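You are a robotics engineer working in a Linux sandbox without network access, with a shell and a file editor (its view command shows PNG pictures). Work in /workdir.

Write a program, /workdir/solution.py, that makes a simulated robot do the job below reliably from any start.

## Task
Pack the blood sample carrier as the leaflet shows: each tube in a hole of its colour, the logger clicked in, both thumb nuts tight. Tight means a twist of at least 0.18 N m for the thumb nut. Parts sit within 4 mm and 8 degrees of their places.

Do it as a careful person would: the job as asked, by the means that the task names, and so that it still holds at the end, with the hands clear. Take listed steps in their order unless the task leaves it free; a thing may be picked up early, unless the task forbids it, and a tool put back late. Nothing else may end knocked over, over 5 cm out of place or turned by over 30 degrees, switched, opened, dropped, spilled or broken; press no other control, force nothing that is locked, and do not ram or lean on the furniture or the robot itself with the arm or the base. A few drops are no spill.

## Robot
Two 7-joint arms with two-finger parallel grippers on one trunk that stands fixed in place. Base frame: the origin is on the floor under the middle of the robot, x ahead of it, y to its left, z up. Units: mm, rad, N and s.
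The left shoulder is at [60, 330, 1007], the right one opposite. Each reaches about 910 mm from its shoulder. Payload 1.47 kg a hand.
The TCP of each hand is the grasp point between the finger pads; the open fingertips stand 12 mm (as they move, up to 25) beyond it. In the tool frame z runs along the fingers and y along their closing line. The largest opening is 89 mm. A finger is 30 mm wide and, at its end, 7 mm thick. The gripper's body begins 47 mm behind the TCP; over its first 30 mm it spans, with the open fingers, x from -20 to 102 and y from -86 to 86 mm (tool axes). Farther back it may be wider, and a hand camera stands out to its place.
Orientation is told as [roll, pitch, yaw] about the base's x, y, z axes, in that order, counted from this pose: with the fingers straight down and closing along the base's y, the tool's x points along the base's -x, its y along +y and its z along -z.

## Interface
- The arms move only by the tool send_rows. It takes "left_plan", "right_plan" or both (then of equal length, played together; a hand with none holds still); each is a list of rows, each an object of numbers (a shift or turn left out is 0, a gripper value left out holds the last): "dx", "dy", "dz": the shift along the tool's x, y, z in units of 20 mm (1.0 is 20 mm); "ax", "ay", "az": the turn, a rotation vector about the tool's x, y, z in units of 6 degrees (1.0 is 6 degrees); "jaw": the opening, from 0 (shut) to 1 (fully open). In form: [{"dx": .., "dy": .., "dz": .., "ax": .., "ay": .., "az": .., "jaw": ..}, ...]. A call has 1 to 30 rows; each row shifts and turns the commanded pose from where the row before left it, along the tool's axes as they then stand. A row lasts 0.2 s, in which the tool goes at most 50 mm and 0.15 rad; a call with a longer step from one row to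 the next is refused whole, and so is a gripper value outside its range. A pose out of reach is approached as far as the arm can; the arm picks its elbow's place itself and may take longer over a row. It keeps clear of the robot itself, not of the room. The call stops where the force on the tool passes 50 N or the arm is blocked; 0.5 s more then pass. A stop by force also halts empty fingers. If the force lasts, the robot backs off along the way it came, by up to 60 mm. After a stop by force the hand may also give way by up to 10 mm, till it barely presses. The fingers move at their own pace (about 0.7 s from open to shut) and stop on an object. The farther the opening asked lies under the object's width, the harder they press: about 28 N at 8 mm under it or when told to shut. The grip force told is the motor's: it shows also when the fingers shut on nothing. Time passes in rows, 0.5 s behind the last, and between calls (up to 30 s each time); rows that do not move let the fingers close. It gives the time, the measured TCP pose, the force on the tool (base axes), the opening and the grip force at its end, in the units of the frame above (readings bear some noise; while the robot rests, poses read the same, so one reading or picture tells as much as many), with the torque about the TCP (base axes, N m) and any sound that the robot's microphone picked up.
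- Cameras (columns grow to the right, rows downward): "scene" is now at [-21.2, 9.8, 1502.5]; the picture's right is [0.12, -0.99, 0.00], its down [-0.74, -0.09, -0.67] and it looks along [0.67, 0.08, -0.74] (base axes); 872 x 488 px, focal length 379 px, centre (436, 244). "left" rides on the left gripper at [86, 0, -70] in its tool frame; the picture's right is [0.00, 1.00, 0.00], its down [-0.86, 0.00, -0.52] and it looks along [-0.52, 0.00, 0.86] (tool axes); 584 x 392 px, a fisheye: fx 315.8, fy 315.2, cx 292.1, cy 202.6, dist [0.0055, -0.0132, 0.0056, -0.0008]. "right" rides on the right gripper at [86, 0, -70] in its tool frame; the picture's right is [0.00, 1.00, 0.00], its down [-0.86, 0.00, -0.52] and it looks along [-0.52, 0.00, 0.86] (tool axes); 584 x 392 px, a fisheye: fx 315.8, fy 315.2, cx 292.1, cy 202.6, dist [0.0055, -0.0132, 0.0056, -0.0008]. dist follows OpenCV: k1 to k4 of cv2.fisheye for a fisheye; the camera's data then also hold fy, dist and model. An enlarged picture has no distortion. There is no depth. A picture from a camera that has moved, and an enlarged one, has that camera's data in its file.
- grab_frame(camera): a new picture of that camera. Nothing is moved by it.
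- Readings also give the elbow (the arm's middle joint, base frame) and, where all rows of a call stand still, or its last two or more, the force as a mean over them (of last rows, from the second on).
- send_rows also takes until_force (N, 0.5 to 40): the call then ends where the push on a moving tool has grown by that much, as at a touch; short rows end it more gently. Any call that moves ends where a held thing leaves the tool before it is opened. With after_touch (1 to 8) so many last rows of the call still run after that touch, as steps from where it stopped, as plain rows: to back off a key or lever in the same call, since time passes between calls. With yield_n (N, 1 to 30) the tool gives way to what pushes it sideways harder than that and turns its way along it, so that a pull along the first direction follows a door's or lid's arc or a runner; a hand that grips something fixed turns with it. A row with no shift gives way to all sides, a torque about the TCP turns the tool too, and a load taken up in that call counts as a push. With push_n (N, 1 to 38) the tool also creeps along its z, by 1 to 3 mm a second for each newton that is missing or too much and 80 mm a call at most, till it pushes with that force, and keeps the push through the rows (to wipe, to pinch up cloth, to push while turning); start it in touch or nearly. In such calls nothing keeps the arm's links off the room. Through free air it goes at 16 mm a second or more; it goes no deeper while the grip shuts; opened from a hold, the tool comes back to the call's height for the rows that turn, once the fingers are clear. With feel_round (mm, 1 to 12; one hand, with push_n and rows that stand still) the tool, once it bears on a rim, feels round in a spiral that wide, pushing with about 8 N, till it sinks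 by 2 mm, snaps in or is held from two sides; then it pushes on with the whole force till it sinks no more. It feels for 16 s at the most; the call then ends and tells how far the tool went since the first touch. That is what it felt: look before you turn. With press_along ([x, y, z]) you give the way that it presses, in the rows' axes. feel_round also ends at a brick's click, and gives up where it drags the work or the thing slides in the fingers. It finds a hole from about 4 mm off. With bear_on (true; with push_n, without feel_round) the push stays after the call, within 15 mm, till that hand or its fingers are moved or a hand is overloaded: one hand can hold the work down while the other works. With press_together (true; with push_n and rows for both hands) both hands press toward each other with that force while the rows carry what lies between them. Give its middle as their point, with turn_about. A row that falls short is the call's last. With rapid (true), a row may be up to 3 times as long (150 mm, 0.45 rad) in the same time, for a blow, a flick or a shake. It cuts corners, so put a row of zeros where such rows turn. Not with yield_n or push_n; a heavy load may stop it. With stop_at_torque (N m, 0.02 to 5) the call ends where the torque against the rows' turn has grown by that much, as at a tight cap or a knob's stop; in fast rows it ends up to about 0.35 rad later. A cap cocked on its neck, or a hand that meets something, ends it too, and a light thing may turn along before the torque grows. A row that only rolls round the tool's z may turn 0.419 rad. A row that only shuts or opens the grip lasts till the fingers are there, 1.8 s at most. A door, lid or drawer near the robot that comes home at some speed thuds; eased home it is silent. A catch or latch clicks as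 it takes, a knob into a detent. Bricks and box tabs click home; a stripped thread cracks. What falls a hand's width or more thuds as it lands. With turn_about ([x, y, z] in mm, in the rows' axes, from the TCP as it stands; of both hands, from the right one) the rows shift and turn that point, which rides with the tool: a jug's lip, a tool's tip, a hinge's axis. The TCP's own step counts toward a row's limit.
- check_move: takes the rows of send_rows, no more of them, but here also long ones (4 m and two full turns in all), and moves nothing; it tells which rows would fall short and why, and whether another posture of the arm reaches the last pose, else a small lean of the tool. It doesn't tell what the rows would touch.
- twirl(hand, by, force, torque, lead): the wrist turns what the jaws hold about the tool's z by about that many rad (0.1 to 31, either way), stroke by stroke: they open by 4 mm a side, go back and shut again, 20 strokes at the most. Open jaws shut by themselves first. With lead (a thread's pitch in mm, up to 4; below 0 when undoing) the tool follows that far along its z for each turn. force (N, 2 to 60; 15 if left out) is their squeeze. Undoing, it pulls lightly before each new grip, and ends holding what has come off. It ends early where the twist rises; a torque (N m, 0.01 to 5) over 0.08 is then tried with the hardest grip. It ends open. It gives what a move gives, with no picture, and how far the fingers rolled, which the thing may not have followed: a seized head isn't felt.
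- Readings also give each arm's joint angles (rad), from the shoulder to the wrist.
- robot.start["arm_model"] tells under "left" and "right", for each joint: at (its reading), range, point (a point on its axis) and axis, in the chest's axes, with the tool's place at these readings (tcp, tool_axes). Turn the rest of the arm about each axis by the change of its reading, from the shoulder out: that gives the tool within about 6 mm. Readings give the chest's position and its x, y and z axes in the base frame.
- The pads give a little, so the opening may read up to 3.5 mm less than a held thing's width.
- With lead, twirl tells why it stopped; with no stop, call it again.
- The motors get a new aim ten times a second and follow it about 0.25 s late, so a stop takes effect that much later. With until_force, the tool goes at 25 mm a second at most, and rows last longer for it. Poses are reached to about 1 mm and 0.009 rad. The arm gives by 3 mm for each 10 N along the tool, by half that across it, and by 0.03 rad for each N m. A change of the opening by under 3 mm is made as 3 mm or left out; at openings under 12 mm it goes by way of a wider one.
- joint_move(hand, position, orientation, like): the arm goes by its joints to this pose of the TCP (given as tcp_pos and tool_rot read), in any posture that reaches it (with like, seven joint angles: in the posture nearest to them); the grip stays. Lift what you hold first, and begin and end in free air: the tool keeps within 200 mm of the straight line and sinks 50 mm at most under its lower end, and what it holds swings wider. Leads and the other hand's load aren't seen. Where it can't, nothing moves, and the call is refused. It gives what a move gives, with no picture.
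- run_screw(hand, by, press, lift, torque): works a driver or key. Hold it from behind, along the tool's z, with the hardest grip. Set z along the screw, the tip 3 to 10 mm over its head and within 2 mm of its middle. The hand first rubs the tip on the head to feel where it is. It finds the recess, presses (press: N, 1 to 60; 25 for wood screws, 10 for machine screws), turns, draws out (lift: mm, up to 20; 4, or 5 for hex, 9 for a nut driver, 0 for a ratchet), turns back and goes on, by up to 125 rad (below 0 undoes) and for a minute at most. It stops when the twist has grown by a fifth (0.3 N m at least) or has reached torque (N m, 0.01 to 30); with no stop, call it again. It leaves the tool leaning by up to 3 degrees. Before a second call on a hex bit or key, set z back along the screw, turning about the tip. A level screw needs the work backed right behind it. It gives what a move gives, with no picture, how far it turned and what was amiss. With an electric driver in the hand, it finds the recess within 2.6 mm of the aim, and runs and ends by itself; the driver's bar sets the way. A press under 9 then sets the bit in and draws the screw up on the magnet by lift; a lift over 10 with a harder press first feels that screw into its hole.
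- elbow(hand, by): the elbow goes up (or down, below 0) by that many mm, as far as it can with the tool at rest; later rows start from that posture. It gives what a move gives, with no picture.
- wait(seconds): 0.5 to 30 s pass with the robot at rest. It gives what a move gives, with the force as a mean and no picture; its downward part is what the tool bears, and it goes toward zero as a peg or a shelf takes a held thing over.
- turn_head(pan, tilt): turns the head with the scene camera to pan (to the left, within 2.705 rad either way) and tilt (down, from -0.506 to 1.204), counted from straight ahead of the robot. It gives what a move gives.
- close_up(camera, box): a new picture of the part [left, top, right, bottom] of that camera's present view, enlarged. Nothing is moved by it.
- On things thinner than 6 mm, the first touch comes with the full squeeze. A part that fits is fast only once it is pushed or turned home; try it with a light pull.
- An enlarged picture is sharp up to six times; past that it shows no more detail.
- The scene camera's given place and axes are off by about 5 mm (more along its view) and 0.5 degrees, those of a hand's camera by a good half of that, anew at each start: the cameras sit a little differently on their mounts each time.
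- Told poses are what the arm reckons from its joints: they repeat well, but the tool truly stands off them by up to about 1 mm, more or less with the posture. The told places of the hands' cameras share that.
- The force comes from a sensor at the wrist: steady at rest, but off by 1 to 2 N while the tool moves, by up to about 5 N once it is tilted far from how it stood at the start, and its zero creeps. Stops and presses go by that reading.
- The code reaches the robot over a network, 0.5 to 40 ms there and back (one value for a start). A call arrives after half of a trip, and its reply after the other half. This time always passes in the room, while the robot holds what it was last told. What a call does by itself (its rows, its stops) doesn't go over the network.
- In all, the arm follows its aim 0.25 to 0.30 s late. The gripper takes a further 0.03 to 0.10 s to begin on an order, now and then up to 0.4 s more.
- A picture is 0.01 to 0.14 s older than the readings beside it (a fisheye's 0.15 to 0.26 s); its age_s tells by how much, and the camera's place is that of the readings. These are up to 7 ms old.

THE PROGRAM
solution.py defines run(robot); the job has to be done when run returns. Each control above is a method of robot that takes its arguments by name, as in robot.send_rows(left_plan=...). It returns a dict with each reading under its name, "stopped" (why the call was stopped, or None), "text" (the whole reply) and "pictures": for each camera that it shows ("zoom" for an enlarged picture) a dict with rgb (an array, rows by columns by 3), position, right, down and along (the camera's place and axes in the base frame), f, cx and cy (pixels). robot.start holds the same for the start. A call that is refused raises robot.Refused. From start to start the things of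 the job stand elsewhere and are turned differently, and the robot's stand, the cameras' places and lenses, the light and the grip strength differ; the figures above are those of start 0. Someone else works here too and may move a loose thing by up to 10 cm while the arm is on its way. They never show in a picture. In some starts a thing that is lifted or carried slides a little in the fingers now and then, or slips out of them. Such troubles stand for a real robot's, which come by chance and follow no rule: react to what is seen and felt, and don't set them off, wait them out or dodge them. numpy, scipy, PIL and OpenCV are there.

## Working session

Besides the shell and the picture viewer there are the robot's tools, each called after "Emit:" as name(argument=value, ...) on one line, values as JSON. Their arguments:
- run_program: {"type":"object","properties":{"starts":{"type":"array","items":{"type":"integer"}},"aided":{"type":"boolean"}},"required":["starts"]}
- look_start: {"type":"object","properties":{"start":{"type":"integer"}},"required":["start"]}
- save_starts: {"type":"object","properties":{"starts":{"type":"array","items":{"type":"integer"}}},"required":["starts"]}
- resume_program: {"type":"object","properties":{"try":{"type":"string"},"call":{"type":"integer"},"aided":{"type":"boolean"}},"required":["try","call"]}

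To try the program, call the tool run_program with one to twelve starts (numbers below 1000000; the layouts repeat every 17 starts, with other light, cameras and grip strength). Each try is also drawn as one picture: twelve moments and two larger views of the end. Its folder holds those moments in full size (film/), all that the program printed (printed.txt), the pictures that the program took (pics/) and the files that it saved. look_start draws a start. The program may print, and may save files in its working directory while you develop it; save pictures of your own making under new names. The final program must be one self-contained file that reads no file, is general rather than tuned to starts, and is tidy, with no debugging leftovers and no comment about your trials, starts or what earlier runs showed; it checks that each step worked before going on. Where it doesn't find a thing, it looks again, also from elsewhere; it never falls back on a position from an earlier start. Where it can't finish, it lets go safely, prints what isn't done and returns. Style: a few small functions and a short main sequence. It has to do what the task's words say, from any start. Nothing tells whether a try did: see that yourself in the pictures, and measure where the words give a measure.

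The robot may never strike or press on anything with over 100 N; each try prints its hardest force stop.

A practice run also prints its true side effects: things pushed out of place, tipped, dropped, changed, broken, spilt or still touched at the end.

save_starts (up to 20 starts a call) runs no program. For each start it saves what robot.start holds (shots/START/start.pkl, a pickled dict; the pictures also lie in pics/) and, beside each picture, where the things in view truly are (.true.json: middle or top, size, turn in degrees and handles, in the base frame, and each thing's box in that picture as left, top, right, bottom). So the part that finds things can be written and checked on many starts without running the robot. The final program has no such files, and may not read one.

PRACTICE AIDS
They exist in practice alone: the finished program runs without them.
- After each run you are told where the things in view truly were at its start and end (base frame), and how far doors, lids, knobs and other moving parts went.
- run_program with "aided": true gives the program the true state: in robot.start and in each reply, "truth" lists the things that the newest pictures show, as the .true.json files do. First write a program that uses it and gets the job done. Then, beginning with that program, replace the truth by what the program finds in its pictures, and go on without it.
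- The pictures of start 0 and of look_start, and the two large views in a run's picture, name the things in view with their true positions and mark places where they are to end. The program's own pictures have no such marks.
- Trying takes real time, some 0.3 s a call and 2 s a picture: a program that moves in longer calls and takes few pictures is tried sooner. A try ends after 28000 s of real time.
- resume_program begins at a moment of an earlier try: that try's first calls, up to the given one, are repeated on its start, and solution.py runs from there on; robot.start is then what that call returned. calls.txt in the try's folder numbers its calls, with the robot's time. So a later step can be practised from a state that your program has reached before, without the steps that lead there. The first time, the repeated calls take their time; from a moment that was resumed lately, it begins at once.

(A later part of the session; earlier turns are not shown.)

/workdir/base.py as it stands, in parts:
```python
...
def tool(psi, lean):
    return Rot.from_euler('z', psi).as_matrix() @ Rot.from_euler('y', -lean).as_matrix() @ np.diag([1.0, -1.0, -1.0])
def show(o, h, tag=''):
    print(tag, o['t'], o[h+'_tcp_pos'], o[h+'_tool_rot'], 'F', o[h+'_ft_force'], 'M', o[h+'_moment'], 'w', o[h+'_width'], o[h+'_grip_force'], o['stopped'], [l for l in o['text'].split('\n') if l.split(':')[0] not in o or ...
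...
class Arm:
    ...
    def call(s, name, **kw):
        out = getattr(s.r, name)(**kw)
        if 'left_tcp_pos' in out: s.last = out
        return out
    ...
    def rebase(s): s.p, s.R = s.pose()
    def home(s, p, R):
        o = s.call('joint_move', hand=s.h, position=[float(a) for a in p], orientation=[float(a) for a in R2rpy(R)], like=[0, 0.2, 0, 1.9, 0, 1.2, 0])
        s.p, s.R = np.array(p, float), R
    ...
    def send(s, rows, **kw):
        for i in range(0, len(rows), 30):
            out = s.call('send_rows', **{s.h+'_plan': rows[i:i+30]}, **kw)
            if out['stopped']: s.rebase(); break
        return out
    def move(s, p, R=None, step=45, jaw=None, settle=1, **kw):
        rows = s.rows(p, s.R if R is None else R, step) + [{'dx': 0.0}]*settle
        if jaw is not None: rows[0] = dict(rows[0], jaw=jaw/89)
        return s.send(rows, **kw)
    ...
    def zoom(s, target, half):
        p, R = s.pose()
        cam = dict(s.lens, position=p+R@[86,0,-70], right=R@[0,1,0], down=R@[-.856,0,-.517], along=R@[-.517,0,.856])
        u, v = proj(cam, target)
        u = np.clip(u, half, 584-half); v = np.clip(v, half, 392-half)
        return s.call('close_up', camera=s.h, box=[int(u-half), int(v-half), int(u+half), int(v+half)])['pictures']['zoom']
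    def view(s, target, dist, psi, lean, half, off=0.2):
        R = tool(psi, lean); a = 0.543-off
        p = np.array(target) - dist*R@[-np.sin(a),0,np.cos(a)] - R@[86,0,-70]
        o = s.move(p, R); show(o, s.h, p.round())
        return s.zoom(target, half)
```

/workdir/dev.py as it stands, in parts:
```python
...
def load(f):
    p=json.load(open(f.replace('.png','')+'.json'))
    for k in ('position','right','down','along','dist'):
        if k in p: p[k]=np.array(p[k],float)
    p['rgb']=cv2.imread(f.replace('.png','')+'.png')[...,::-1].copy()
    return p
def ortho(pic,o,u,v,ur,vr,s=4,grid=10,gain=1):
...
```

View /workdir/m.png

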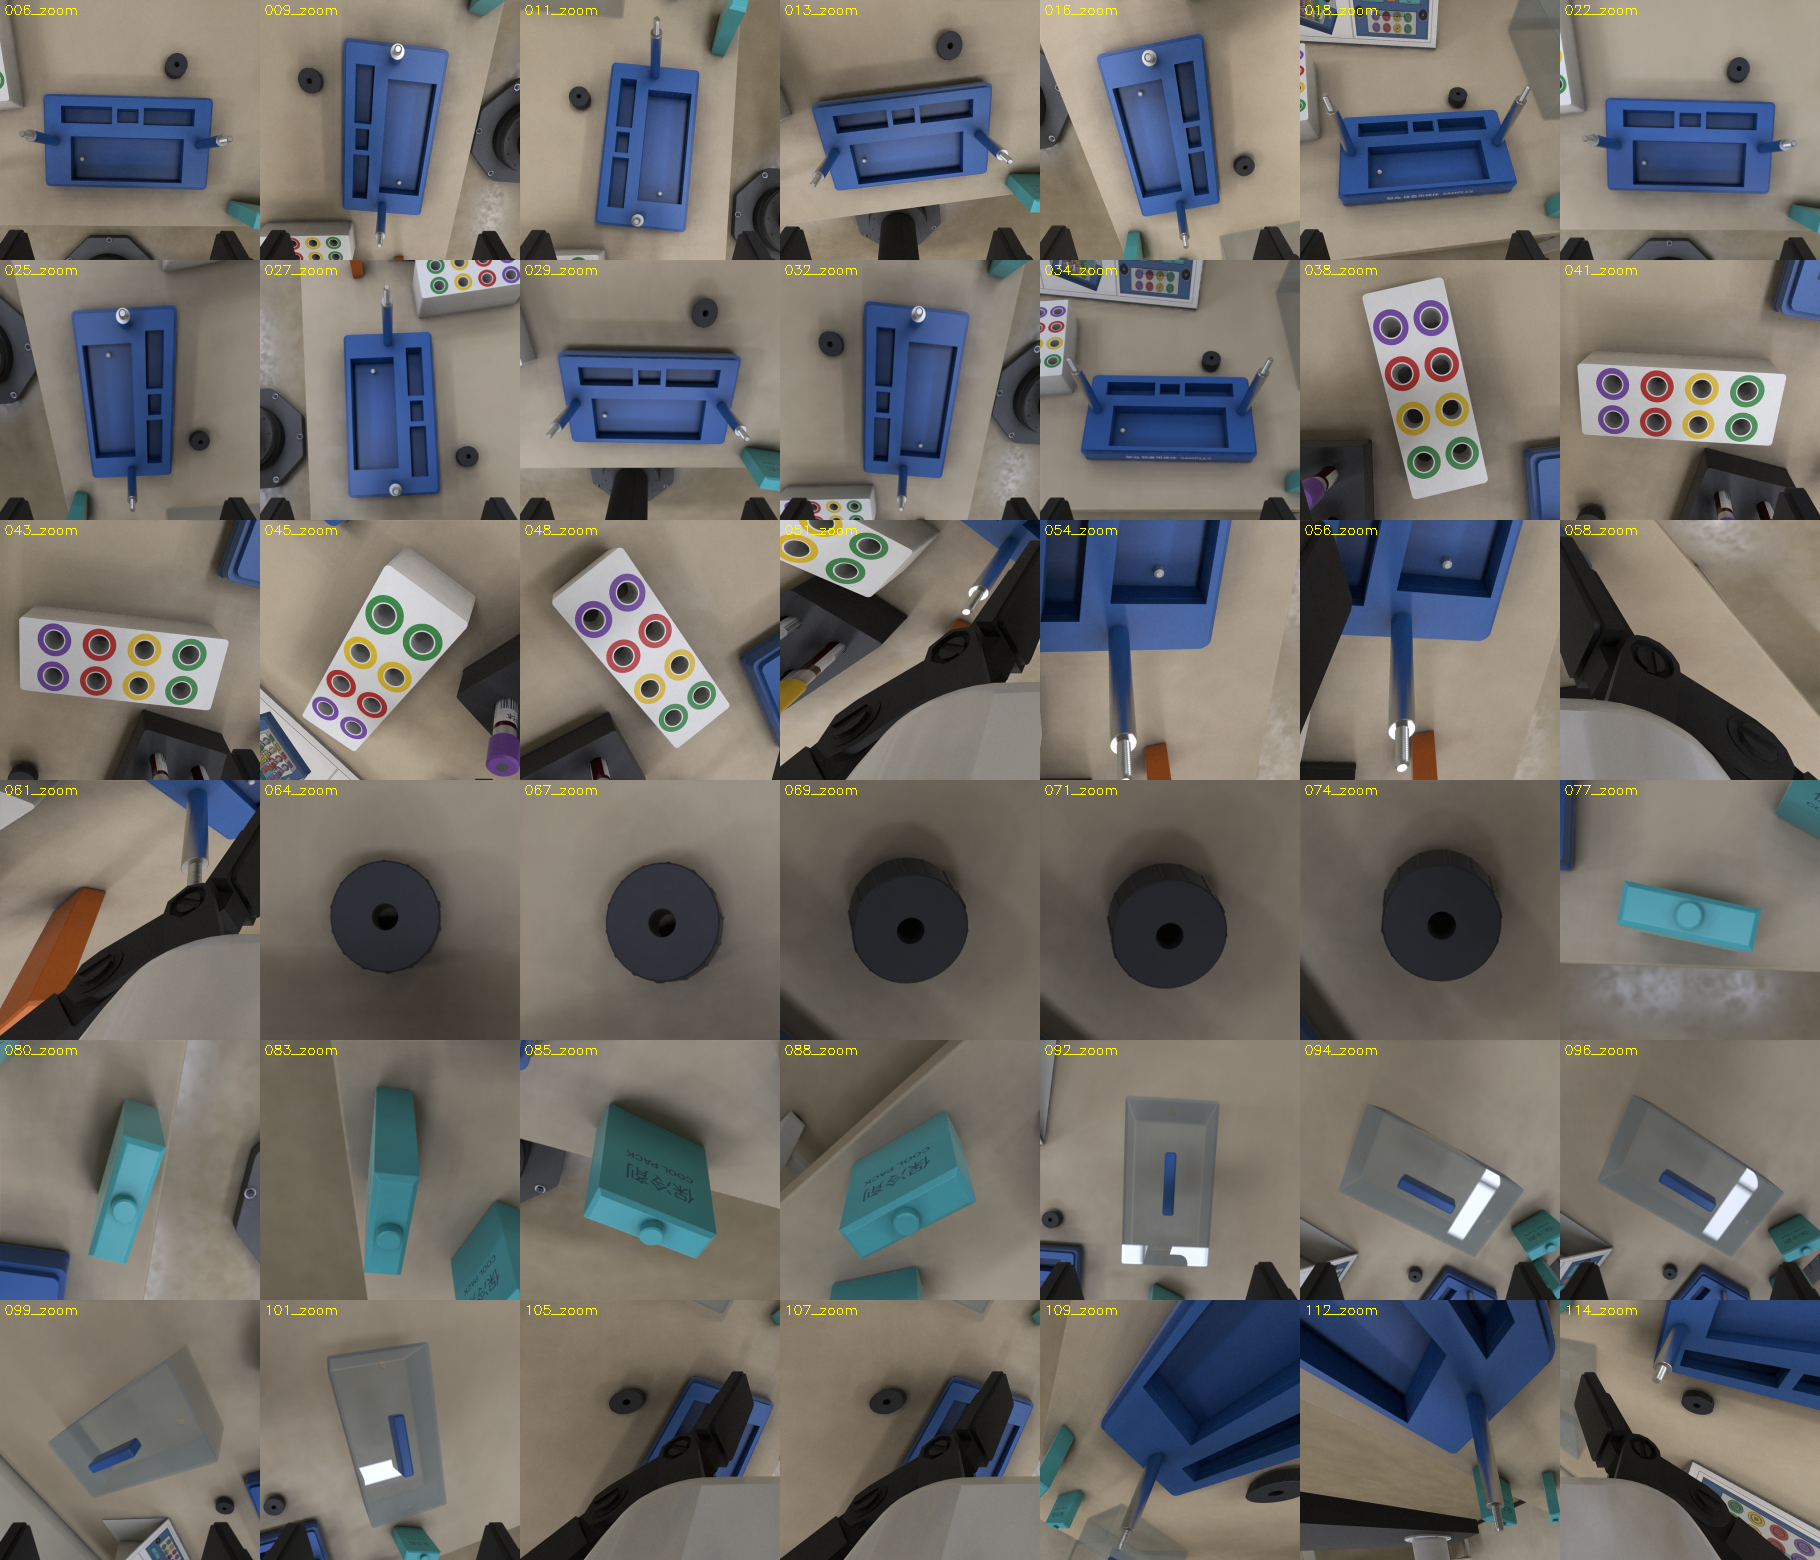

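```bash
cd /workdir; python3 - <<'E'
from dev import *
d='runs/006_start8/pics/'
def fr(c,yaw):
    a=np.radians(yaw); return c,[np.cos(a),np.sin(a),0],[-np.sin(a),np.cos(a),0]
A=ortho(load(d+'022_zoom'),*fr([612,-96,766],-91),(-120,120),(-70,70),4,gain=1.3)
B=ortho(load(d+'034_zoom'),*fr([612,-96,766],-91),(-120,120),(-70,70),4,gain=1.3)
C=ortho(load(d+'041_zoom'),*fr([732,83,782],-174),(-80,80),(-35,35),6)
a=np.radians(-91);u=np.array([np.cos(a),np.sin(a),0]);v=np.array([-u[1],u[0],0])
D=ortho(load(d+'034_zoom'),np.array([612,-96,740])-60*v,u,[0,0,1],(-120,-40),(-10,40),6,gain=1.5)
E=ortho(load(d+'034_zoom'),np.array([612,-96,740]),u,[0,0,1],(-120,120),(10,135),4,gain=1.3)
M=np.zeros((1480,1920,3),np.uint8)
def put(im,y,x): M[y:y+im.shape[0],x:x+im.shape[1]]=im
put(A,0,0);put(B,0,960);put(C,560,0);put(E,560,960);put(D,1000,0)
cv2.imwrite('m.png',M[:1310])
E
```

```text
(no output)
```

View /workdir/m.png

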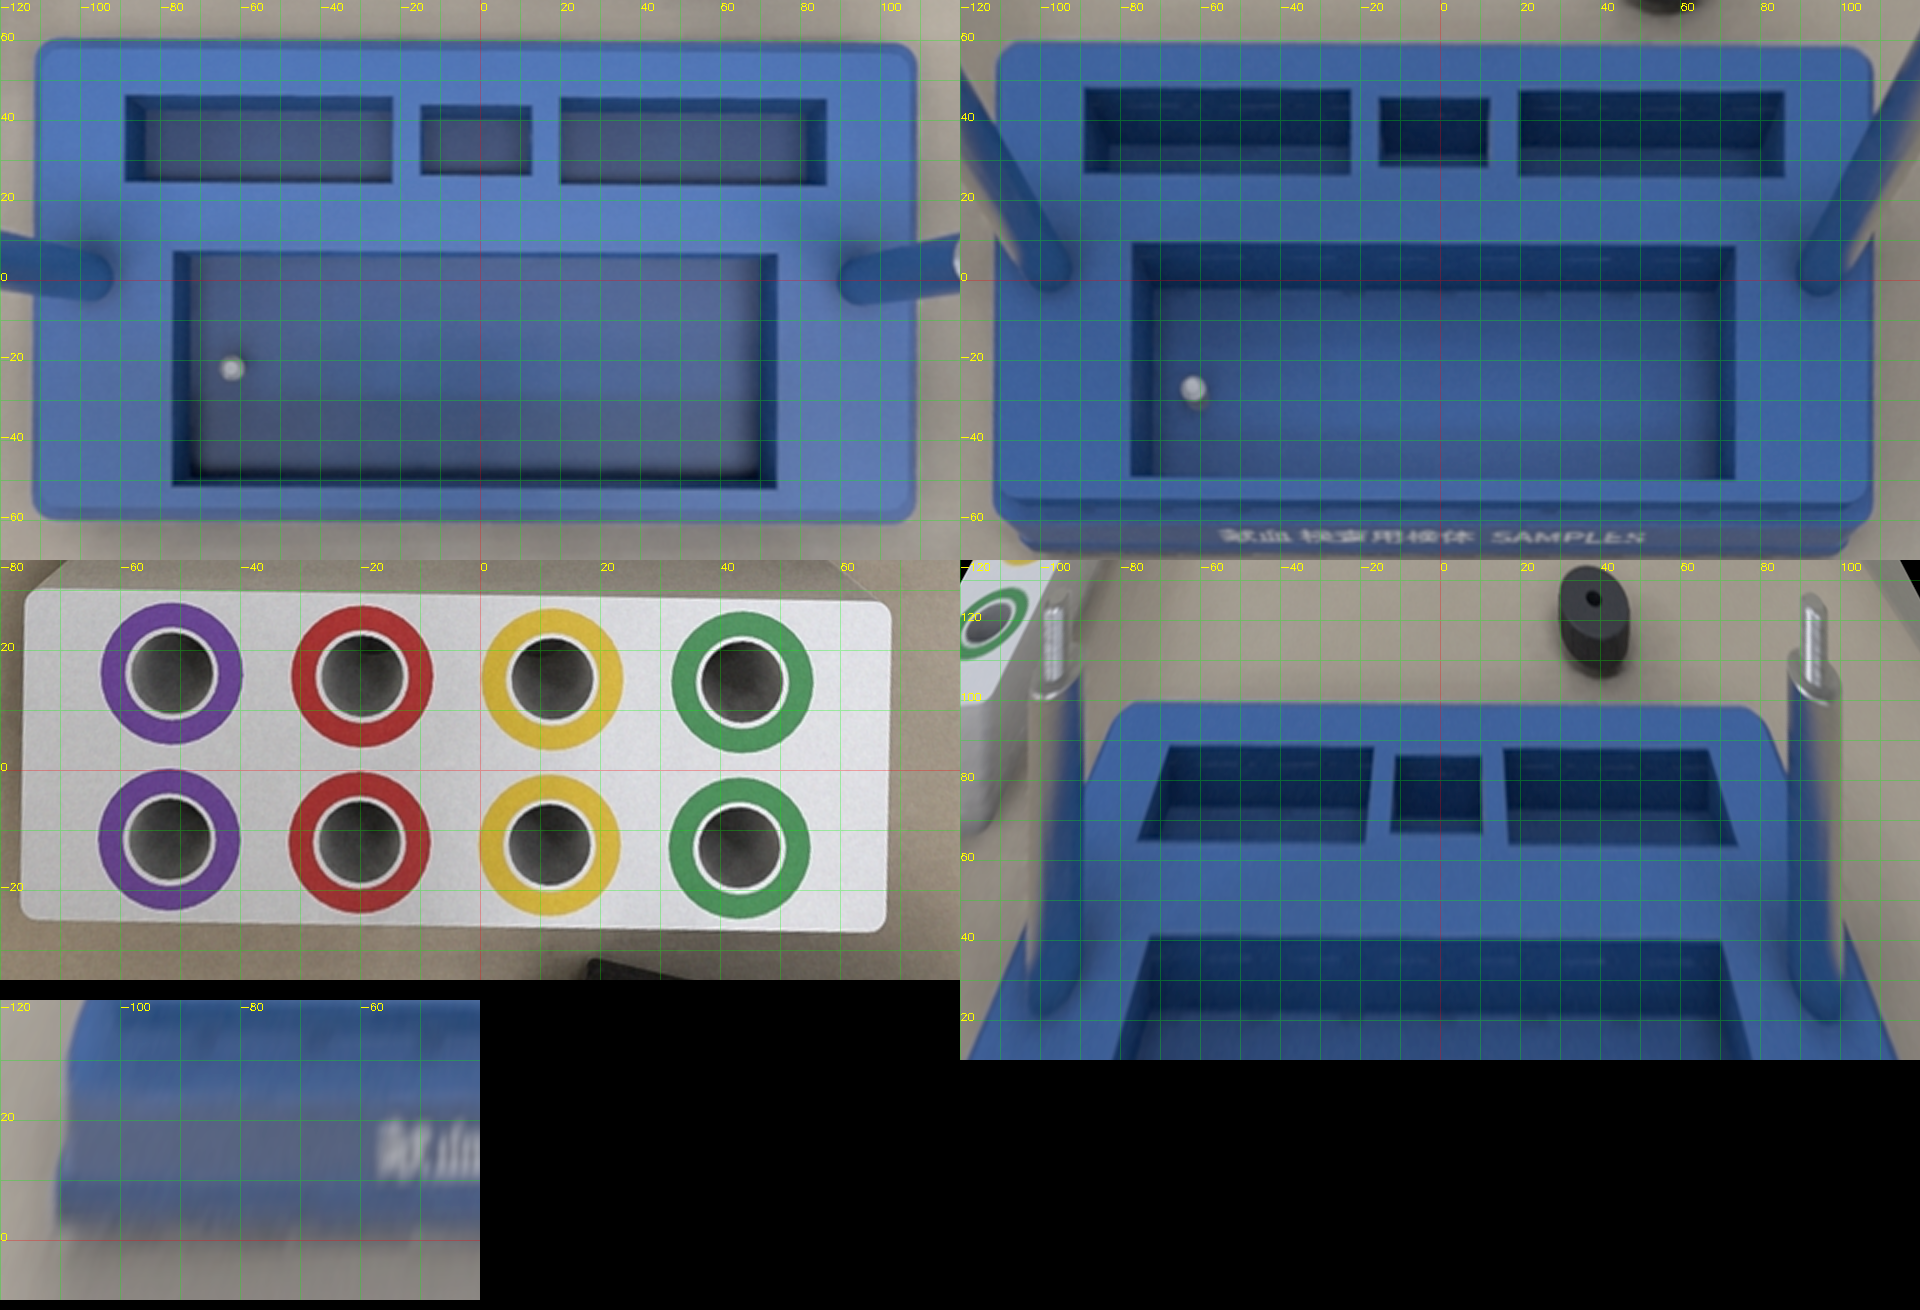

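```bash
cd /workdir; cat > fitdev.py <<'E'
from dev import *
from scipy.optimize import least_squares
from scipy.ndimage import map_coordinates, gaussian_filter1d
def rect(lx,ly,z,x=0,y=0,r=0):
    if r==0: return np.array([[x+i*lx/2,y+j*ly/2,z] for i,j in((1,1),(-1,1),(-1,-1),(1,-1))],float)
    out=[]
    for k,(i,j) in enumerate(((1,1),(-1,1),(-1,-1),(1,-1))):
        for a in np.linspace(k,k+1,5)*np.pi/2: out.append([x+i*(lx/2-r)+r*np.cos(a),y+j*(ly/2-r)+r*np.sin(a),z])
    return np.array(out)
def circ(r,z,x=0,y=0,n=40):
    a=np.arange(n)*2*np.pi/n; return np.stack([x+r*np.cos(a),y+r*np.sin(a),z+0*a],1)
def T6(v):
    T=np.eye(4);T[:3,:3]=Rot.from_rotvec(v[3:6]).as_matrix();T[:3,3]=v[:3];return T
def ap(T,P): return P@T[:3,:3].T+T[:3,3]
def camT(pic):
    T=np.eye(4);T[:3,:3]=Rot.from_matrix(np.stack([pic['right'],pic['down'],pic['along']],1)).as_matrix();T[:3,3]=pic['position'];return T
def pin(pic,X): return X[:,:2]/X[:,2:]*pic['f']+[pic['cx'],pic['cy']]
def chan(pic,w):
    key=('ch',tuple(w))
    if key not in pic: pic[key]=cv2.GaussianBlur((pic['rgb'].astype(np.float32))@np.array(w,np.float32),(0,0),0.8)
    return pic[key]
def search(pic,Tco,parts,rng,sp=4,thr=2.5):
    obs=[]
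    for k,(V,w) in enumerate(parts):
        uv=pin(pic,ap(Tco,V)); h=cv2.convexHull(uv.astype(np.float32),returnPoints=False)[:,0]
        a,b=h,np.roll(h,-1); L=np.linalg.norm(uv[b]-uv[a],axis=1); S=np.r_[0,np.cumsum(L)]
        s=np.arange(sp/2,S[-1],sp); i=np.searchsorted(S,s)-1; t=(s-S[i])/L[i]
        X=V[a[i]]*(1-t[:,None])+V[b[i]]*t[:,None]; u=pin(pic,ap(Tco,X))
        e=(uv[b]-uv[a])[i]/L[i,None]; n=np.stack([e[:,1],-e[:,0]],1)
        o=np.arange(-rng-2,rng+2.01,.5); G=u[:,None]+o[None,:,None]*n[:,None]-0.5
        pr=map_coordinates(chan(pic,w),[G[...,1],G[...,0]],order=1,cval=np.nan)
        g=(pr[:,:-4]-pr[:,4:])/2; oo=o[2:-2]; ok=np.isfinite(g).all(1); g=np.nan_to_num(g)
        j=np.argmax(g[:,1:-1]*np.exp(-.5*(oo[1:-1]/rng)**2),1)+1; r=np.arange(len(j))
        g0,g1,g2=g[r,j-1],g[r,j],g[r,j+1]
        den=g0-2*g1+g2; ok&=(g1>thr)&(den<0)&(np.abs(g0-g2)<-2*den)
        d=oo[j]+.25*(g0-g2)/np.where(den<0,den,-1)
        obs.append((k,a[i][ok],b[i][ok],t[ok],n[ok],(u+d[:,None]*n)[ok]))
    return obs
def resid(pic,Tco,parts,obs):
    return np.concatenate([((pin(pic,ap(Tco,parts[k][0][a]*(1-t[:,None])+parts[k][0][b]*t[:,None]))-m)*n).sum(1) for k,a,b,t,n,m in obs])
def solve(pics,x0,fn,rngs=(14,8,4,3,2),prior=None,**kw):
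    """fn(x)->(list of Tco, parts)"""
    x=np.array(x0,float)
    for rng in rngs:
        Ts,parts=fn(x); O=[search(p,T,parts,rng,**kw) for p,T in zip(pics,Ts)]
        def f(x):
            Ts,parts=fn(x); r=[resid(p,T,parts,o) for p,T,o in zip(pics,Ts,O)]
            return np.concatenate(r+([prior(x)] if prior else []))
        r=least_squares(f,x,loss='cauchy',f_scale=max(.3,rng/6),x_scale='jac',max_nfev=12); x=r.x
    Ts,parts=fn(x)
    print('med resid',np.array([np.median(np.abs(resid(p,T,parts,o))) for p,T,o in zip(pics,Ts,O)]))
    return x
def draw(pic,Tco,parts,s=2):
    im=cv2.resize(np.ascontiguousarray(pic['rgb'][...,::-1]),None,fx=s,fy=s,interpolation=cv2.INTER_CUBIC)
    for V,w in parts:
        uv=pin(pic,ap(Tco,V)); h=cv2.convexHull(uv.astype(np.float32))
        cv2.polylines(im,[np.round((h*s-.5)*16).astype(np.int32)],True,(0,255,255),1,cv2.LINE_AA,4)
    return im
def yawT(x,y,z,yaw): return T6([x,y,z,0,0,yaw])
inv=np.linalg.inv
E
cat > g1.py <<'E'
from fitdev import *
d='runs/006_start8/pics/'
names='006 009 011 013 016 018 022 025 027 029 032 034'.split()
pics=[load(d+n+'_zoom') for n in names]
DARK=(0,-.5,-.5);BLUE=(-1,0,1)
def parts(g):
    zt,px,py,pyc,sx,sy,sxc,syc,lx,ly,zs,ox,oy=g
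    return [(rect(px,py,zt,0,pyc),DARK),(rect(sx,sy,zt,sxc,syc),DARK),(rect(sx,sy,zt,-sxc,syc),DARK),(rect(lx,ly,zt,0,syc),DARK),
            (np.vstack([rect(ox,oy,zs,r=6),rect(ox,oy,0,r=6),rect(ox-5,oy-5,zt,r=5)]),BLUE)]
g0=[28,150,58.5,-22,66.5,21.5,54,35,27.6,17.4,24,220,120]
def fn(x):
    Tw=yawT(x[0],x[1],740+x[15+13],x[2])
    return [inv(camT(p)@T6(x[3:9] if i<6 else x[9:15]))@Tw for i,p in enumerate(pics)],parts(x[15:28])
x0=np.r_[612,-96,np.radians(-91),np.zeros(12),g0,0]
x=solve(pics,x0,lambda x:fn(np.r_[x[:15],g0,0]),rngs=(12,8,4),prior=lambda x:x[15:]-x0[15:])
x=solve(pics,x,fn,rngs=(4,3,2),prior=lambda x:x[-1:]*10)
print(x[:2],np.degrees(x[2])); print('L',x[3:6],np.degrees(x[6:9]),'R',x[9:12],np.degrees(x[12:15])); print(x[15:])
Ts,P=fn(x)
# free cameras
def fn2(y): return [T@T6(y[6*i:6*i+6]) for i,T in enumerate(Ts)],parts(np.r_[y[72:]])
y0=np.r_[np.zeros(72),x[15:28]]
y=solve(pics,y0,fn2,rngs=(3,2),prior=lambda y:np.r_[(y[72]-y0[72])*10,(y[-2]-220)*30,y[:72]*np.tile([.3,.3,.3,60,60,60],12)])
print(y[72:]); print(np.c_[y[:72].reshape(12,6)[:,:3],np.degrees(y[:72].reshape(12,6)[:,3:])])
Ts,P=fn2(y)
cv2.imwrite('m.png',np.hstack([draw(pics[i],Ts[i],P,1.6) for i in (3,11)]))
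pickle.dump((pics,Ts),open('carr.pkl','wb'))
E
time python3 g1.py
```

```text
med resid [0.41 0.98 0.47 1.51 2.1  1.98 0.37 0.53 3.39 1.31 0.45 1.26]
med resid [0.21 0.45 0.15 0.37 0.57 0.33 0.4  0.12 1.02 0.62 0.15 0.2 ]
[612.79 -96.81] -91.9522910493149
L [  1.64  16.28 -67.28] [-0.04  0.28  0.4 ] R [  1.    12.72 -65.14] [0.11 0.21 0.64]
[ 34.57 180.79  70.9  -27.09  80.41  26.2   64.66  41.89  32.72  21.2   29.89 268.72 146.57  -6.12]
med resid [0.07 0.13 0.17 0.1  0.18 0.1  0.06 0.15 0.1  0.21 0.15 0.09]
[ 33.91 181.73  70.93 -26.99  80.38  26.21  65.21  41.91  33.69  21.23  28.45 269.05 146.75]
[[-1.9   0.14  1.22  0.36 -0.24  0.05]
 [-0.21 -0.18 -0.27  0.42 -0.56  0.11]
 [ 0.18  0.11  0.44  0.18  0.44 -0.  ]
 [-0.2  -0.34 -1.85  0.07 -0.24  0.07]
 [-0.63  1.34  3.14 -0.03  1.42  0.01]
 [-0.45 -0.07  0.81  0.48  0.3   0.13]
 [ 1.06  0.1   1.53 -0.14 -0.09  0.08]
 [ 0.17  0.11  0.62  0.43  0.43 -0.08]
 [ 0.84  2.41  0.03 -0.06 -0.31 -0.45]
 [-0.78 -0.05  0.47  0.82 -0.34  0.34]
 [ 0.18  0.04  1.4   0.16 -0.49  0.03]
 [ 0.52 -0.05  0.29 -0.14  0.12  0.03]]
real	0m10.123s
user	0m17.467s
sys	0m0.185s
```

View /workdir/m.png

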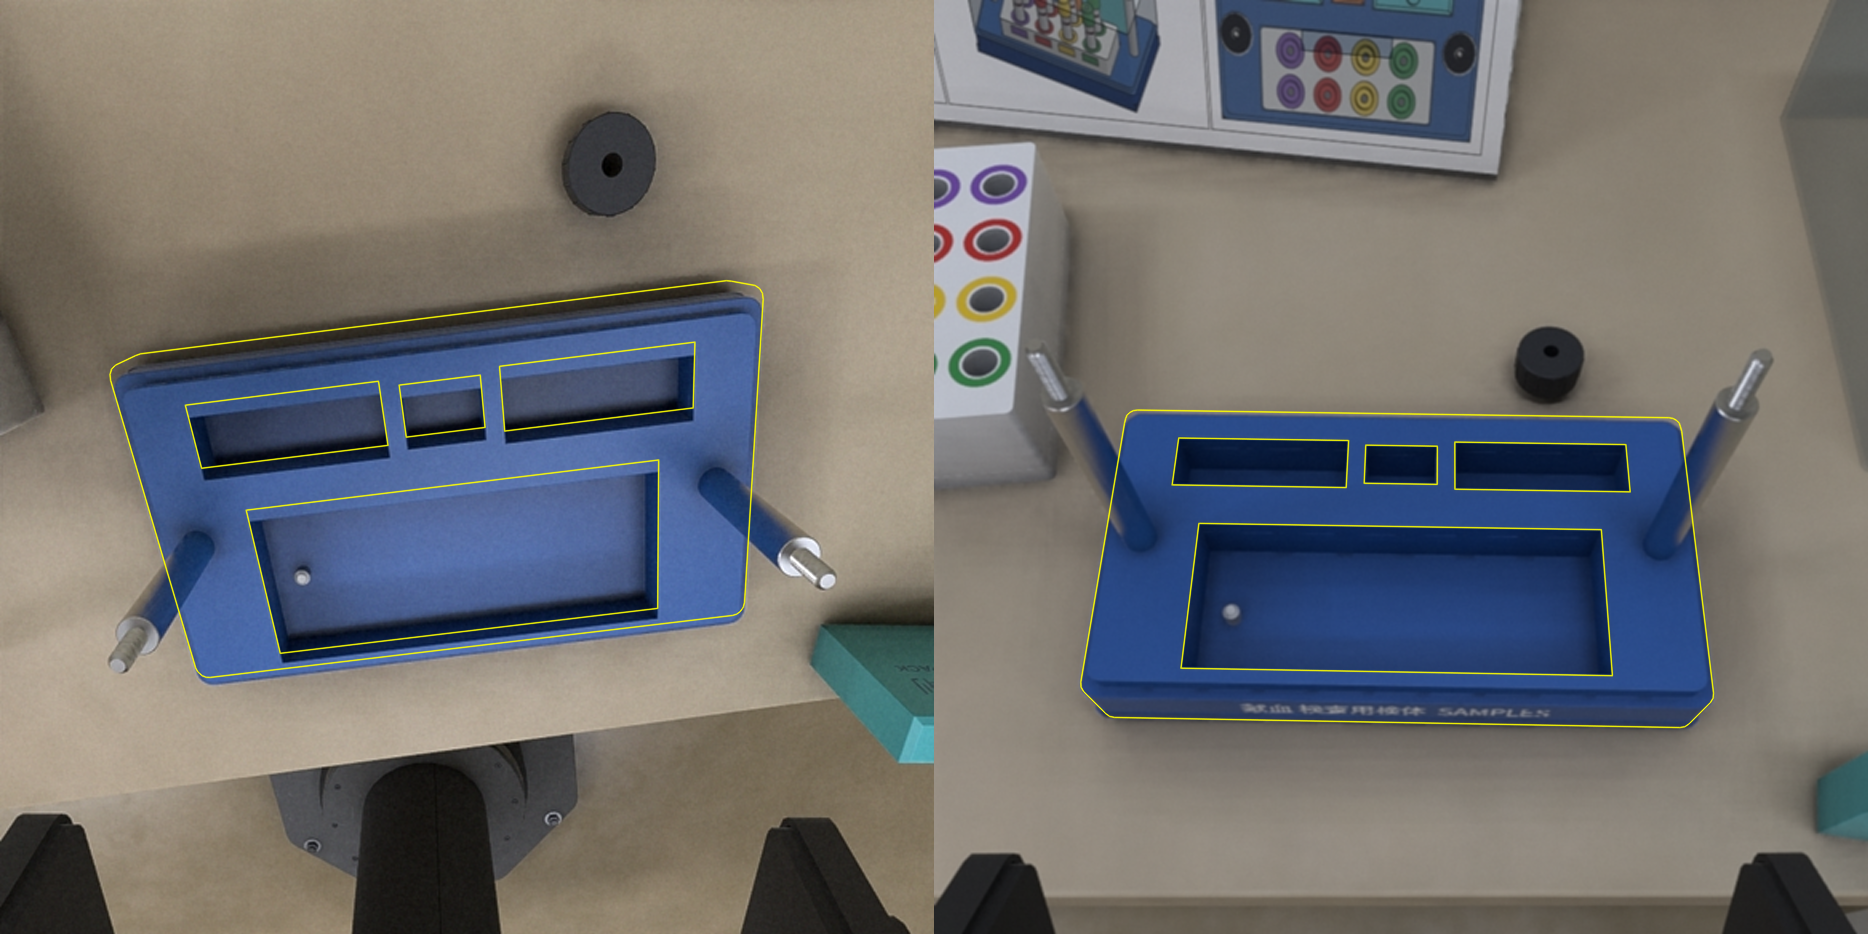

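```bash
cd /workdir; python3 - <<'E'
s=open('fitdev.py').read()
a=s.index("        def f(x):"); b=s.index("    Ts,parts=fn(x)\n    print('med")
s=s[:a]+'''        def f(x):
            Ts,parts=fn(x); r=[resid(p,T,parts,o) for p,T,o in zip(pics,Ts,O)]
            return np.concatenate(r+([prior(x)] if prior else []))
        r=f(x); J=np.stack([(f(x+e*1e-4)-r)/1e-4 for e in np.eye(len(x))],1); npr=len(prior(x)) if prior else 0
        dx=np.zeros(len(x))
        for c in np.geomspace(rng,max(.3,rng/5),8):
            w=1/(1+((r+J@dx)/c)**2); w[len(w)-npr:]=1
            dx=-np.linalg.solve((J.T*w)@J+1e-6*np.eye(len(x)),(J.T*w)@r)
        x=x+dx
'''+s[b:]
open('fitdev.py','w').write(s)
E
cat > g1.py <<'E'
from fitdev import *
d='runs/006_start8/pics/'
names='006 009 011 013 016 018 022 025 027 029 032 034'.split()
pics=[load(d+n+'_zoom') for n in names]
DARK=(0,-.5,-.5);BLUE=(-1,0,1)
def parts(g):
    zt,px,py,pyc,sx,sy,sxc,syc,lx,ly,zs,ox,oy,posx,zp,zsh=g
    return [(rect(px,py,zt,0,pyc),DARK),(rect(sx,sy,zt,sxc,syc),DARK),(rect(sx,sy,zt,-sxc,syc),DARK),(rect(lx,ly,zt,0,syc),DARK),
            (np.vstack([rect(ox,oy,zs,r=6),rect(ox-5,oy-5,zt,r=5)]),BLUE)]
g0=np.array([28,150,58.5,-22,66.5,21.5,54,35,27.6,17.4,24,220,120,96,126,106])
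Tw=yawT(612,-96,740,np.radians(-91))
Ts=[inv(camT(p))@Tw for p in pics]
def fn2(y): return [T@T6(y[6*i:6*i+6]) for i,T in enumerate(Ts)],parts(np.r_[y[72:]])
y0=np.r_[np.zeros(72),g0]
y=solve(pics,y0,fn2,rngs=(14,10,6),prior=lambda y:np.r_[(y[72:]-g0)*30,y[:72]*np.tile([.3,.3,.3,200,200,200],12)])
y=solve(pics,y,fn2,rngs=(4,3,2),prior=lambda y:np.r_[(y[72:]-g0)*[30,0,0,0,0,0,0,0,0,0,0,30,0,1,1,1],y[:72]*np.tile([.1,.1,.1,30,30,30],12)])
print(y[72:]); g=y[72:]
Tf,P=fn2(y)
cv2.imwrite('m.png',np.hstack([draw(pics[i],Tf[i],P,1.6) for i in (3,11)]))
pickle.dump((pics,Tf),open('carr.pkl','wb'))
O=[search(p,T,P,2) for p,T in zip(pics,Tf)]
def Tx(x): 
    Tw=yawT(x[0],x[1],x[15],x[2])
    return [inv(camT(p)@T6(x[3:9] if i<6 else x[9:15]))@Tw for i,p in enumerate(pics)]
x0=np.r_[612,-96,np.radians(-91),np.zeros(12),740]
r=least_squares(lambda x:np.concatenate([resid(p,T,P,o) for p,T,o in zip(pics,Tx(x),O)]),x0,loss='soft_l1',x_scale='jac');x=r.x
print(x[:2],np.degrees(x[2]),x[15]); print('L',x[3:6],np.degrees(x[6:9]),'R',x[9:12],np.degrees(x[12:15]))
for p,A,B in zip(pics,Tx(x),Tf):
    D=inv(A)@B; print(ap(D,np.array([[0,0,28.]]))[0]-[0,0,28],np.degrees(Rot.from_matrix(D[:3,:3]).as_rotvec()))
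E
time python3 g1.py
```

```text
med resid [0.15 0.23 0.18 0.5  0.23 0.55 0.13 0.2  0.18 0.5  0.23 0.58]
med resid [0.06 0.1  0.09 0.17 0.08 0.18 0.06 0.1  0.12 0.17 0.12 0.14]
[ 28.   148.02  57.78 -22.03  65.44  21.38  53.1   34.08  27.43  17.3   21.95 220.   120.16  96.   126.   106.  ]
[612.13 -96.45] -91.89494414838659 743.4964468321709
L [ 0.98 -1.91 -2.98] [-0.84  0.47  0.33] R [0.3  0.84 1.16] [0.33 0.2  0.7 ]
[-1.01  0.35  1.38] [-0.36 -0.43  0.09]
[ 0.25 -0.63 -0.49] [-0.22  0.24  0.19]
[ 0.32 -0.42  0.69] [-0.08  0.84 -0.02]
[ 0.02 -2.49 -2.1 ] [-0.19 -0.27  0.15]
[-1.03 -1.03  1.06] [ 0.51 -0.48  0.14]
[-0.25  0.1   0.21] [-0.39  0.43  0.14]
[0.39 0.48 0.55] [ 0.1  -0.08 -0.04]
[ 0.74 -0.06 -0.44] [ 0.2   0.47 -0.21]
[ 4.18  2.14 -0.85] [-0.16 -0.48 -0.59]
[-1.1   0.18  0.03] [ 0.68 -0.32  0.21]
[-0.21  0.91  0.29] [-0.23 -0.67 -0.11]
[ 0.02 -0.13 -0.35] [ 0.02  0.17 -0.08]
real	0m1.933s
user	0m3.130s
sys	0m0.116s
```

View /workdir/m.png

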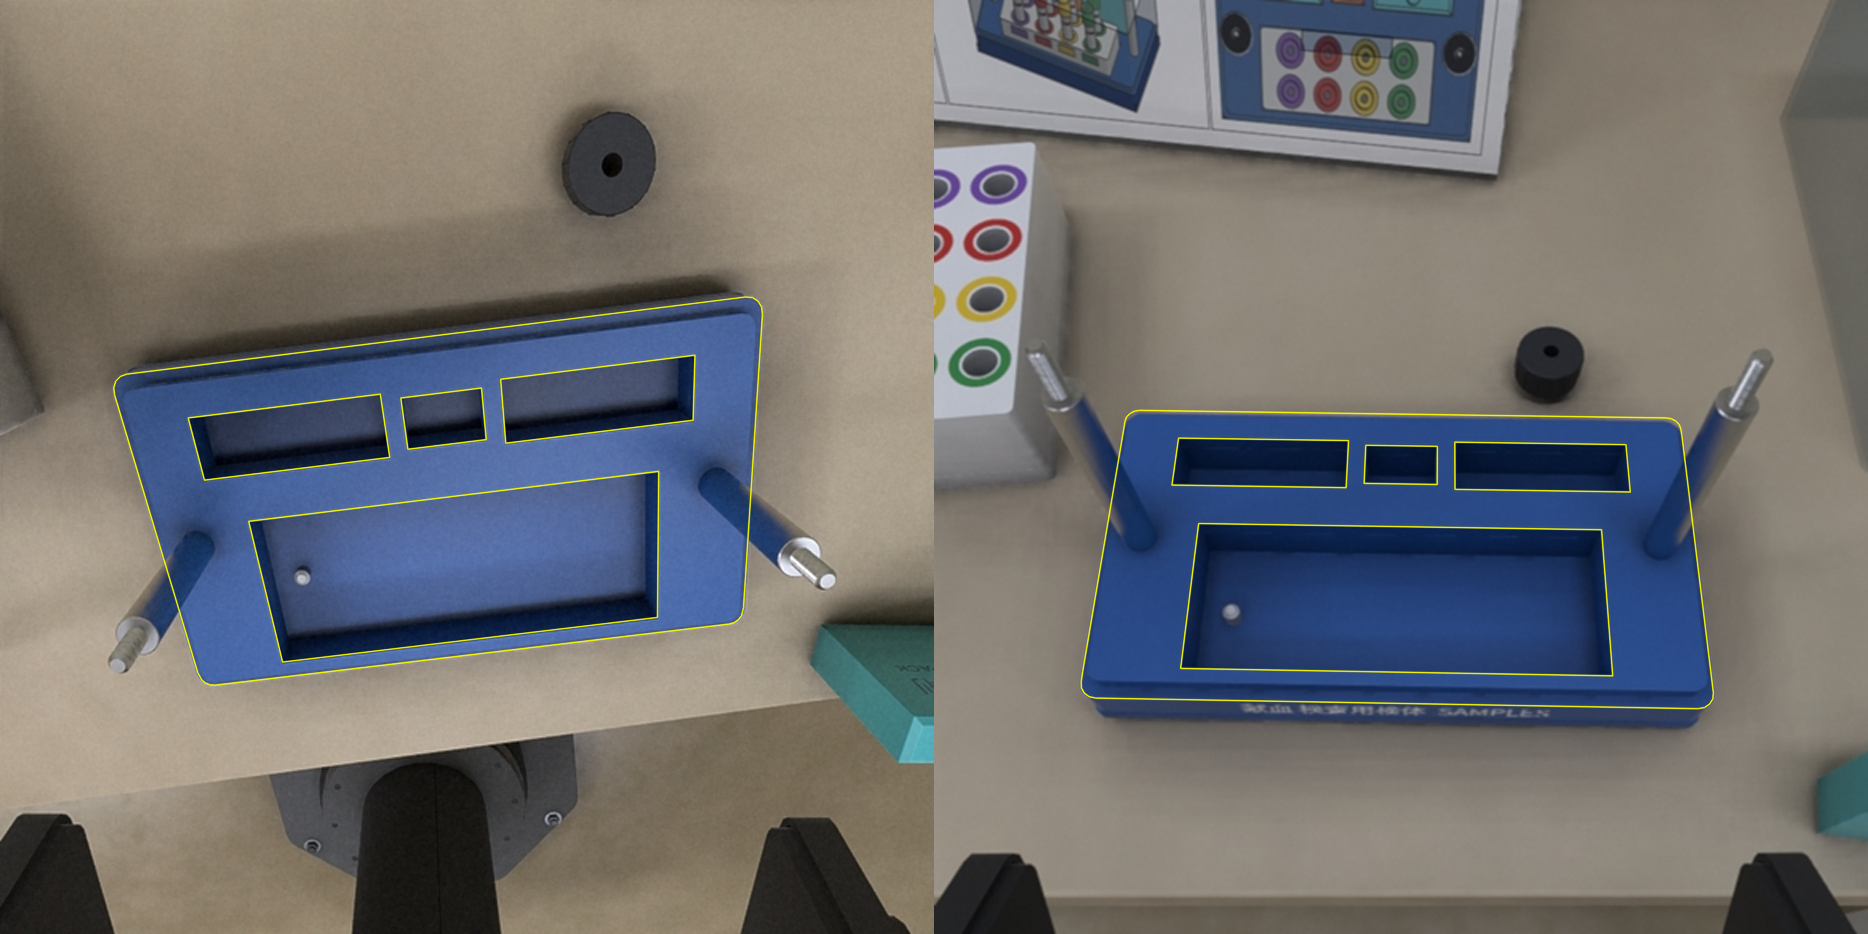

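```bash
cd /workdir; python3 - <<'E'
s=open('base.py').read()
s=s.replace("""            if out['stopped']: s.rebase(); break
""","""            if out['stopped'] or 'commanded pose is now' in out['text']: print(out['text']); s.rebase(); break
""")
s=s[:s.index("    def view(")]+'''    def stretch(s, p, R):
        d = np.array([60, 330 if s.h=='left' else -330, 1007]) - (p - 246.9*R[:,2])
        a = d @ R[:,2]
        return np.hypot(a, np.sqrt(d@d - a*a) - 76)
    def view(s, target, dist, psi, lean, half, off=0.2, roll=0):
        R = tool(psi, lean) @ Rot.from_euler('z', roll).as_matrix(); a = 0.543-off
        p = np.array(target) - dist*R@[-np.sin(a),0,np.cos(a)] - R@[86,0,-70]
        if s.stretch(p, R) > 638 or p[2] < 905: print('skip', p, s.stretch(p, R)); return
        o = s.move(p, R); show(o, s.h, (p.round(), round(s.stretch(p, R))))
        o = s.call('wait', seconds=0.7); show(o, s.h, '  wait')
        return s.zoom(target, half)
'''
open('base.py','w').write(s)
E
cat base.py > solution.py; cat >> solution.py <<'E'
def run(robot):
    L, R = Arm(robot, 'left'), Arm(robot, 'right')
    L.home([500, 400, 1020], tool(0, .4)); R.home([500, -400, 1020], tool(0, .4))
    T = {}
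    for t in L.call('grab_frame', camera='scene')['truth']: T.setdefault(t['name'], []).append(np.array(t['centre']))
    c = T['sample carrier'][0]*[1,1,0]+[0,0,780]
    for a in (L, R):
        s = 1 if a is L else -1
        for psi, lean, roll, dist in ((0, .5, 0, 300), (-.6, .5, 1.3, 300), (-.6, .5, 0, 380), (-.6, .5, -1.3, 300), (-1.4, .6, 0, 300), (0, .8, 0, 310), (-.6, .25, 0, 270), (0, .5, 0, 300)):
            a.view(c, dist, psi*s, lean, 140, roll=roll*s)
        a.move([500, 400*s, 1020], tool(0, .4))
    for name, a, half, dist in (('temperature logger', L, 70, 260), ('cool pack', R, 80, 260), ('red sample tube', L, 100, 250)):
        for psi, lean in ((0, .4), (-1.5, 0), (0, -.2), (1.2, 0.0)):
            a.view(T[name][0], dist, psi, lean, half)
        a.move([500, 400 if a is L else -400, 1020], tool(0, .4))
    for psi, lean in ((0, .5), (0, .8), (1., .7), (-1., .7)):
        R.view(T['carrier lid'][0]+[0,0,20], 300, psi, lean, 150)
    R.move([1000, -400, 1020], tool(0, .4)); print(R.last['text'])
E
```

```text
(no output)
```

Emit:
run_program(starts=[4], aided=true)

```text
start 4: the program ran to its end; ended at 140 s after 96 calls; force stops 0; side effects: none; picture: runs/007_start4/film.png
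truly, at the start (base frame, mm): sample carrier middle [665.0, -26.0, 803.0], turned -84.0 degrees; white tube rack middle [551.0, 216.0, 761.0], turned 82.0 degrees; carrier lid middle [676.0, -331.0, 796.0], turned 95.0 degrees; purple sample tube middle [718.0, 261.0, 788.0], turned -115.0 degrees; purple sample tube middle [735.0, 208.0, 788.0], turned -115.0 degrees; red sample tube middle [752.0, 333.0, 788.0], turned -65.0 degrees; red sample tube middle [769.0, 281.0, 788.0], turned -65.0 degrees; yellow sample tube middle [701.0, 225.0, 788.0], turned -140.0 degrees; yellow sample tube middle [786.0, 317.0, 788.0], turned -140.0 degrees; green sample tube middle [735.0, 297.0, 788.0], turned -90.0 degrees; green sample tube middle [752.0, 245.0, 788.0], turned -90.0 degrees; cool pack middle [543.0, -398.0, 784.0], turned 125.0 degrees; cool pack middle [537.0, -251.0, 784.0], turned -178.0 degrees; temperature logger middle [527.0, 38.0, 782.0], turned -93.0 degrees; thumb nut middle [561.0, -185.0, 749.0], turned -64.0 degrees; thumb nut middle [787.0, 84.0, 749.0], turned -7.0 degrees
truly, at the end (base frame, mm): sample carrier middle [665.0, -26.0, 803.0], turned -84.0 degrees; white tube rack middle [551.0, 216.0, 761.0], turned 82.0 degrees; carrier lid middle [676.0, -331.0, 796.0], turned 95.0 degrees; purple sample tube middle [718.0, 261.0, 788.0], turned -115.0 degrees; purple sample tube middle [735.0, 208.0, 788.0], turned -115.0 degrees; red sample tube middle [752.0, 333.0, 788.0], turned -65.0 degrees; red sample tube middle [769.0, 281.0, 788.0], turned -65.0 degrees; yellow sample tube middle [701.0, 225.0, 788.0], turned -140.0 degrees; yellow sample tube middle [786.0, 317.0, 788.0], turned -140.0 degrees; green sample tube middle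 [735.0, 297.0, 788.0], turned -90.0 degrees; green sample tube middle [752.0, 245.0, 788.0], turned -90.0 degrees; cool pack middle [543.0, -398.0, 784.0], turned 125.0 degrees; cool pack middle [537.0, -251.0, 784.0], turned -178.0 degrees; temperature logger middle [527.0, 38.0, 782.0], turned -93.0 degrees; thumb nut middle [561.0, -185.0, 749.0], turned -64.0 degrees; thumb nut middle [787.0, 84.0, 749.0], turned -7.0 degrees
0.2, 0.0] M [0.05, -0.03, -0.01] w 88.8 0.2 None []
(array([686., 333., 940.]), 478) 118.2 [685.8, 333.4, 939.9] [0.0, 0.398, 3.138] F [-1.1, -0.3, 0.3] M [0.05, -0.13, 0.02] w 88.8 0.1 None []
  wait 119.5 [685.0, 333.5, 939.8] [0.0, 0.398, 3.138] F [-1.0, -0.2, 0.3] M [0.03, -0.12, 0.02] w 88.8 0.0 None []
skip [751.86407584 334.91672372 953.43749084] 645.5148828542921
skip [782.98412121 333.         950.521506  ] 725.8268803511328
skip [751.3037161  331.20905223 953.43749084] 644.9646110489707
(array([ 587., -331., 1010.]), 388) 124.3 [586.8, -331.9, 1010.1] [-0.003, 0.501, 3.138] F [-0.4, 0.3, -0.6] M [-0.07, -0.06, -0.03] w 88.8 0.0 None []
  wait 125.5 [586.9, -331.7, 1010.1] [-0.002, 0.501, 3.138] F [-0.5, 0.2, -0.5] M [-0.06, -0.05, -0.02] w 88.8 0.0 None []
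(array([ 534., -331.,  975.]), 258) 127.7 [534.3, -330.6, 974.6] [-0.004, 0.794, 3.135] F [-0.2, 0.2, -0.8] M [-0.07, -0.05, -0.03] w 88.8 0.0 None []
  wait 128.9 [534.2, -330.7, 974.5] [-0.004, 0.794, 3.135] F [-0.2, 0.3, -0.7] M [-0.08, -0.05, -0.04] w 88.8 0.0 None []
(array([ 608., -437.,  988.]), 474) 131.4 [608.0, -436.3, 987.8] [-0.007, 0.703, -2.149] F [-0.2, -0.1, -0.3] M [-0.02, 0.0, 0.0] w 88.8 0.0 None []
  wait 132.6 [608.0, -436.2, 988.0] [-0.005, 0.703, -2.148] F [-0.2, 0.1, -0.3] M [-0.01, -0.02, 0.0] w 88.8 0.0 None []
(array([ 608., -225.,  988.]), 473) 136.4 [608.9, -225.1, 989.0] [0.002, 0.698, 2.14] F [-0.3, 0.2, -0.5] M [-0.08, -0.01, -0.01] w 88.8 0.0 None []
  wait 137.7 [609.3, -225.2, 988.9] [0.002, 0.697, 2.14] F [-0.3, 0.2, -0.5] M [-0.08, -0.02, -0.01] w 88.8 0.1 None []
t: 140.1
left_tcp_pos: [500.3, 399.7, 1020.8]
left_tool_rot: [0.0, 0.398, 3.138]
left_ft_force: [-1.1, 0.0, 0.1]
left_moment: [0.01, -0.15, 0.01]
left_width: 88.8
left_grip_force: 0.1
left_joint angles: [0.23, -0.414, -0.379, 2.402, -0.136, 0.735, -0.07]
left_elbow: [-6.8, 366.1, 1295.1]
right_tcp_pos: [857.6, -337.6, 1007.8]
right_tool_rot: [0.035, 0.505, 2.794]
right_ft_force: [-0.4, 0.1, -0.4]
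right_moment: [-0.04, -0.04, -0.01]
right_width: 88.8
right_grip_force: 0.1
right_joint angles: [0.22, 1.218, -1.143, 0.36, 0.899, 1.274, 0.253]
right_elbow: [346.0, -315.0, 1087.0]
right hand out of reach, approached as far as the arm can: row 7 (row 7: the arm is stretched; short by 27.0 mm and 0.07 rad)
right joints allow a turn about the tool's z of: [2.793, -3.316]
chest position: [-0.1, 0.0, 1007.1]
chest axes: [[1.0, -0.0001, 0.0], [0.0001, 1.0, 0.0], [0.0, 0.0, 1.0]]
head pan, tilt: [-0.192, 0.88]
```

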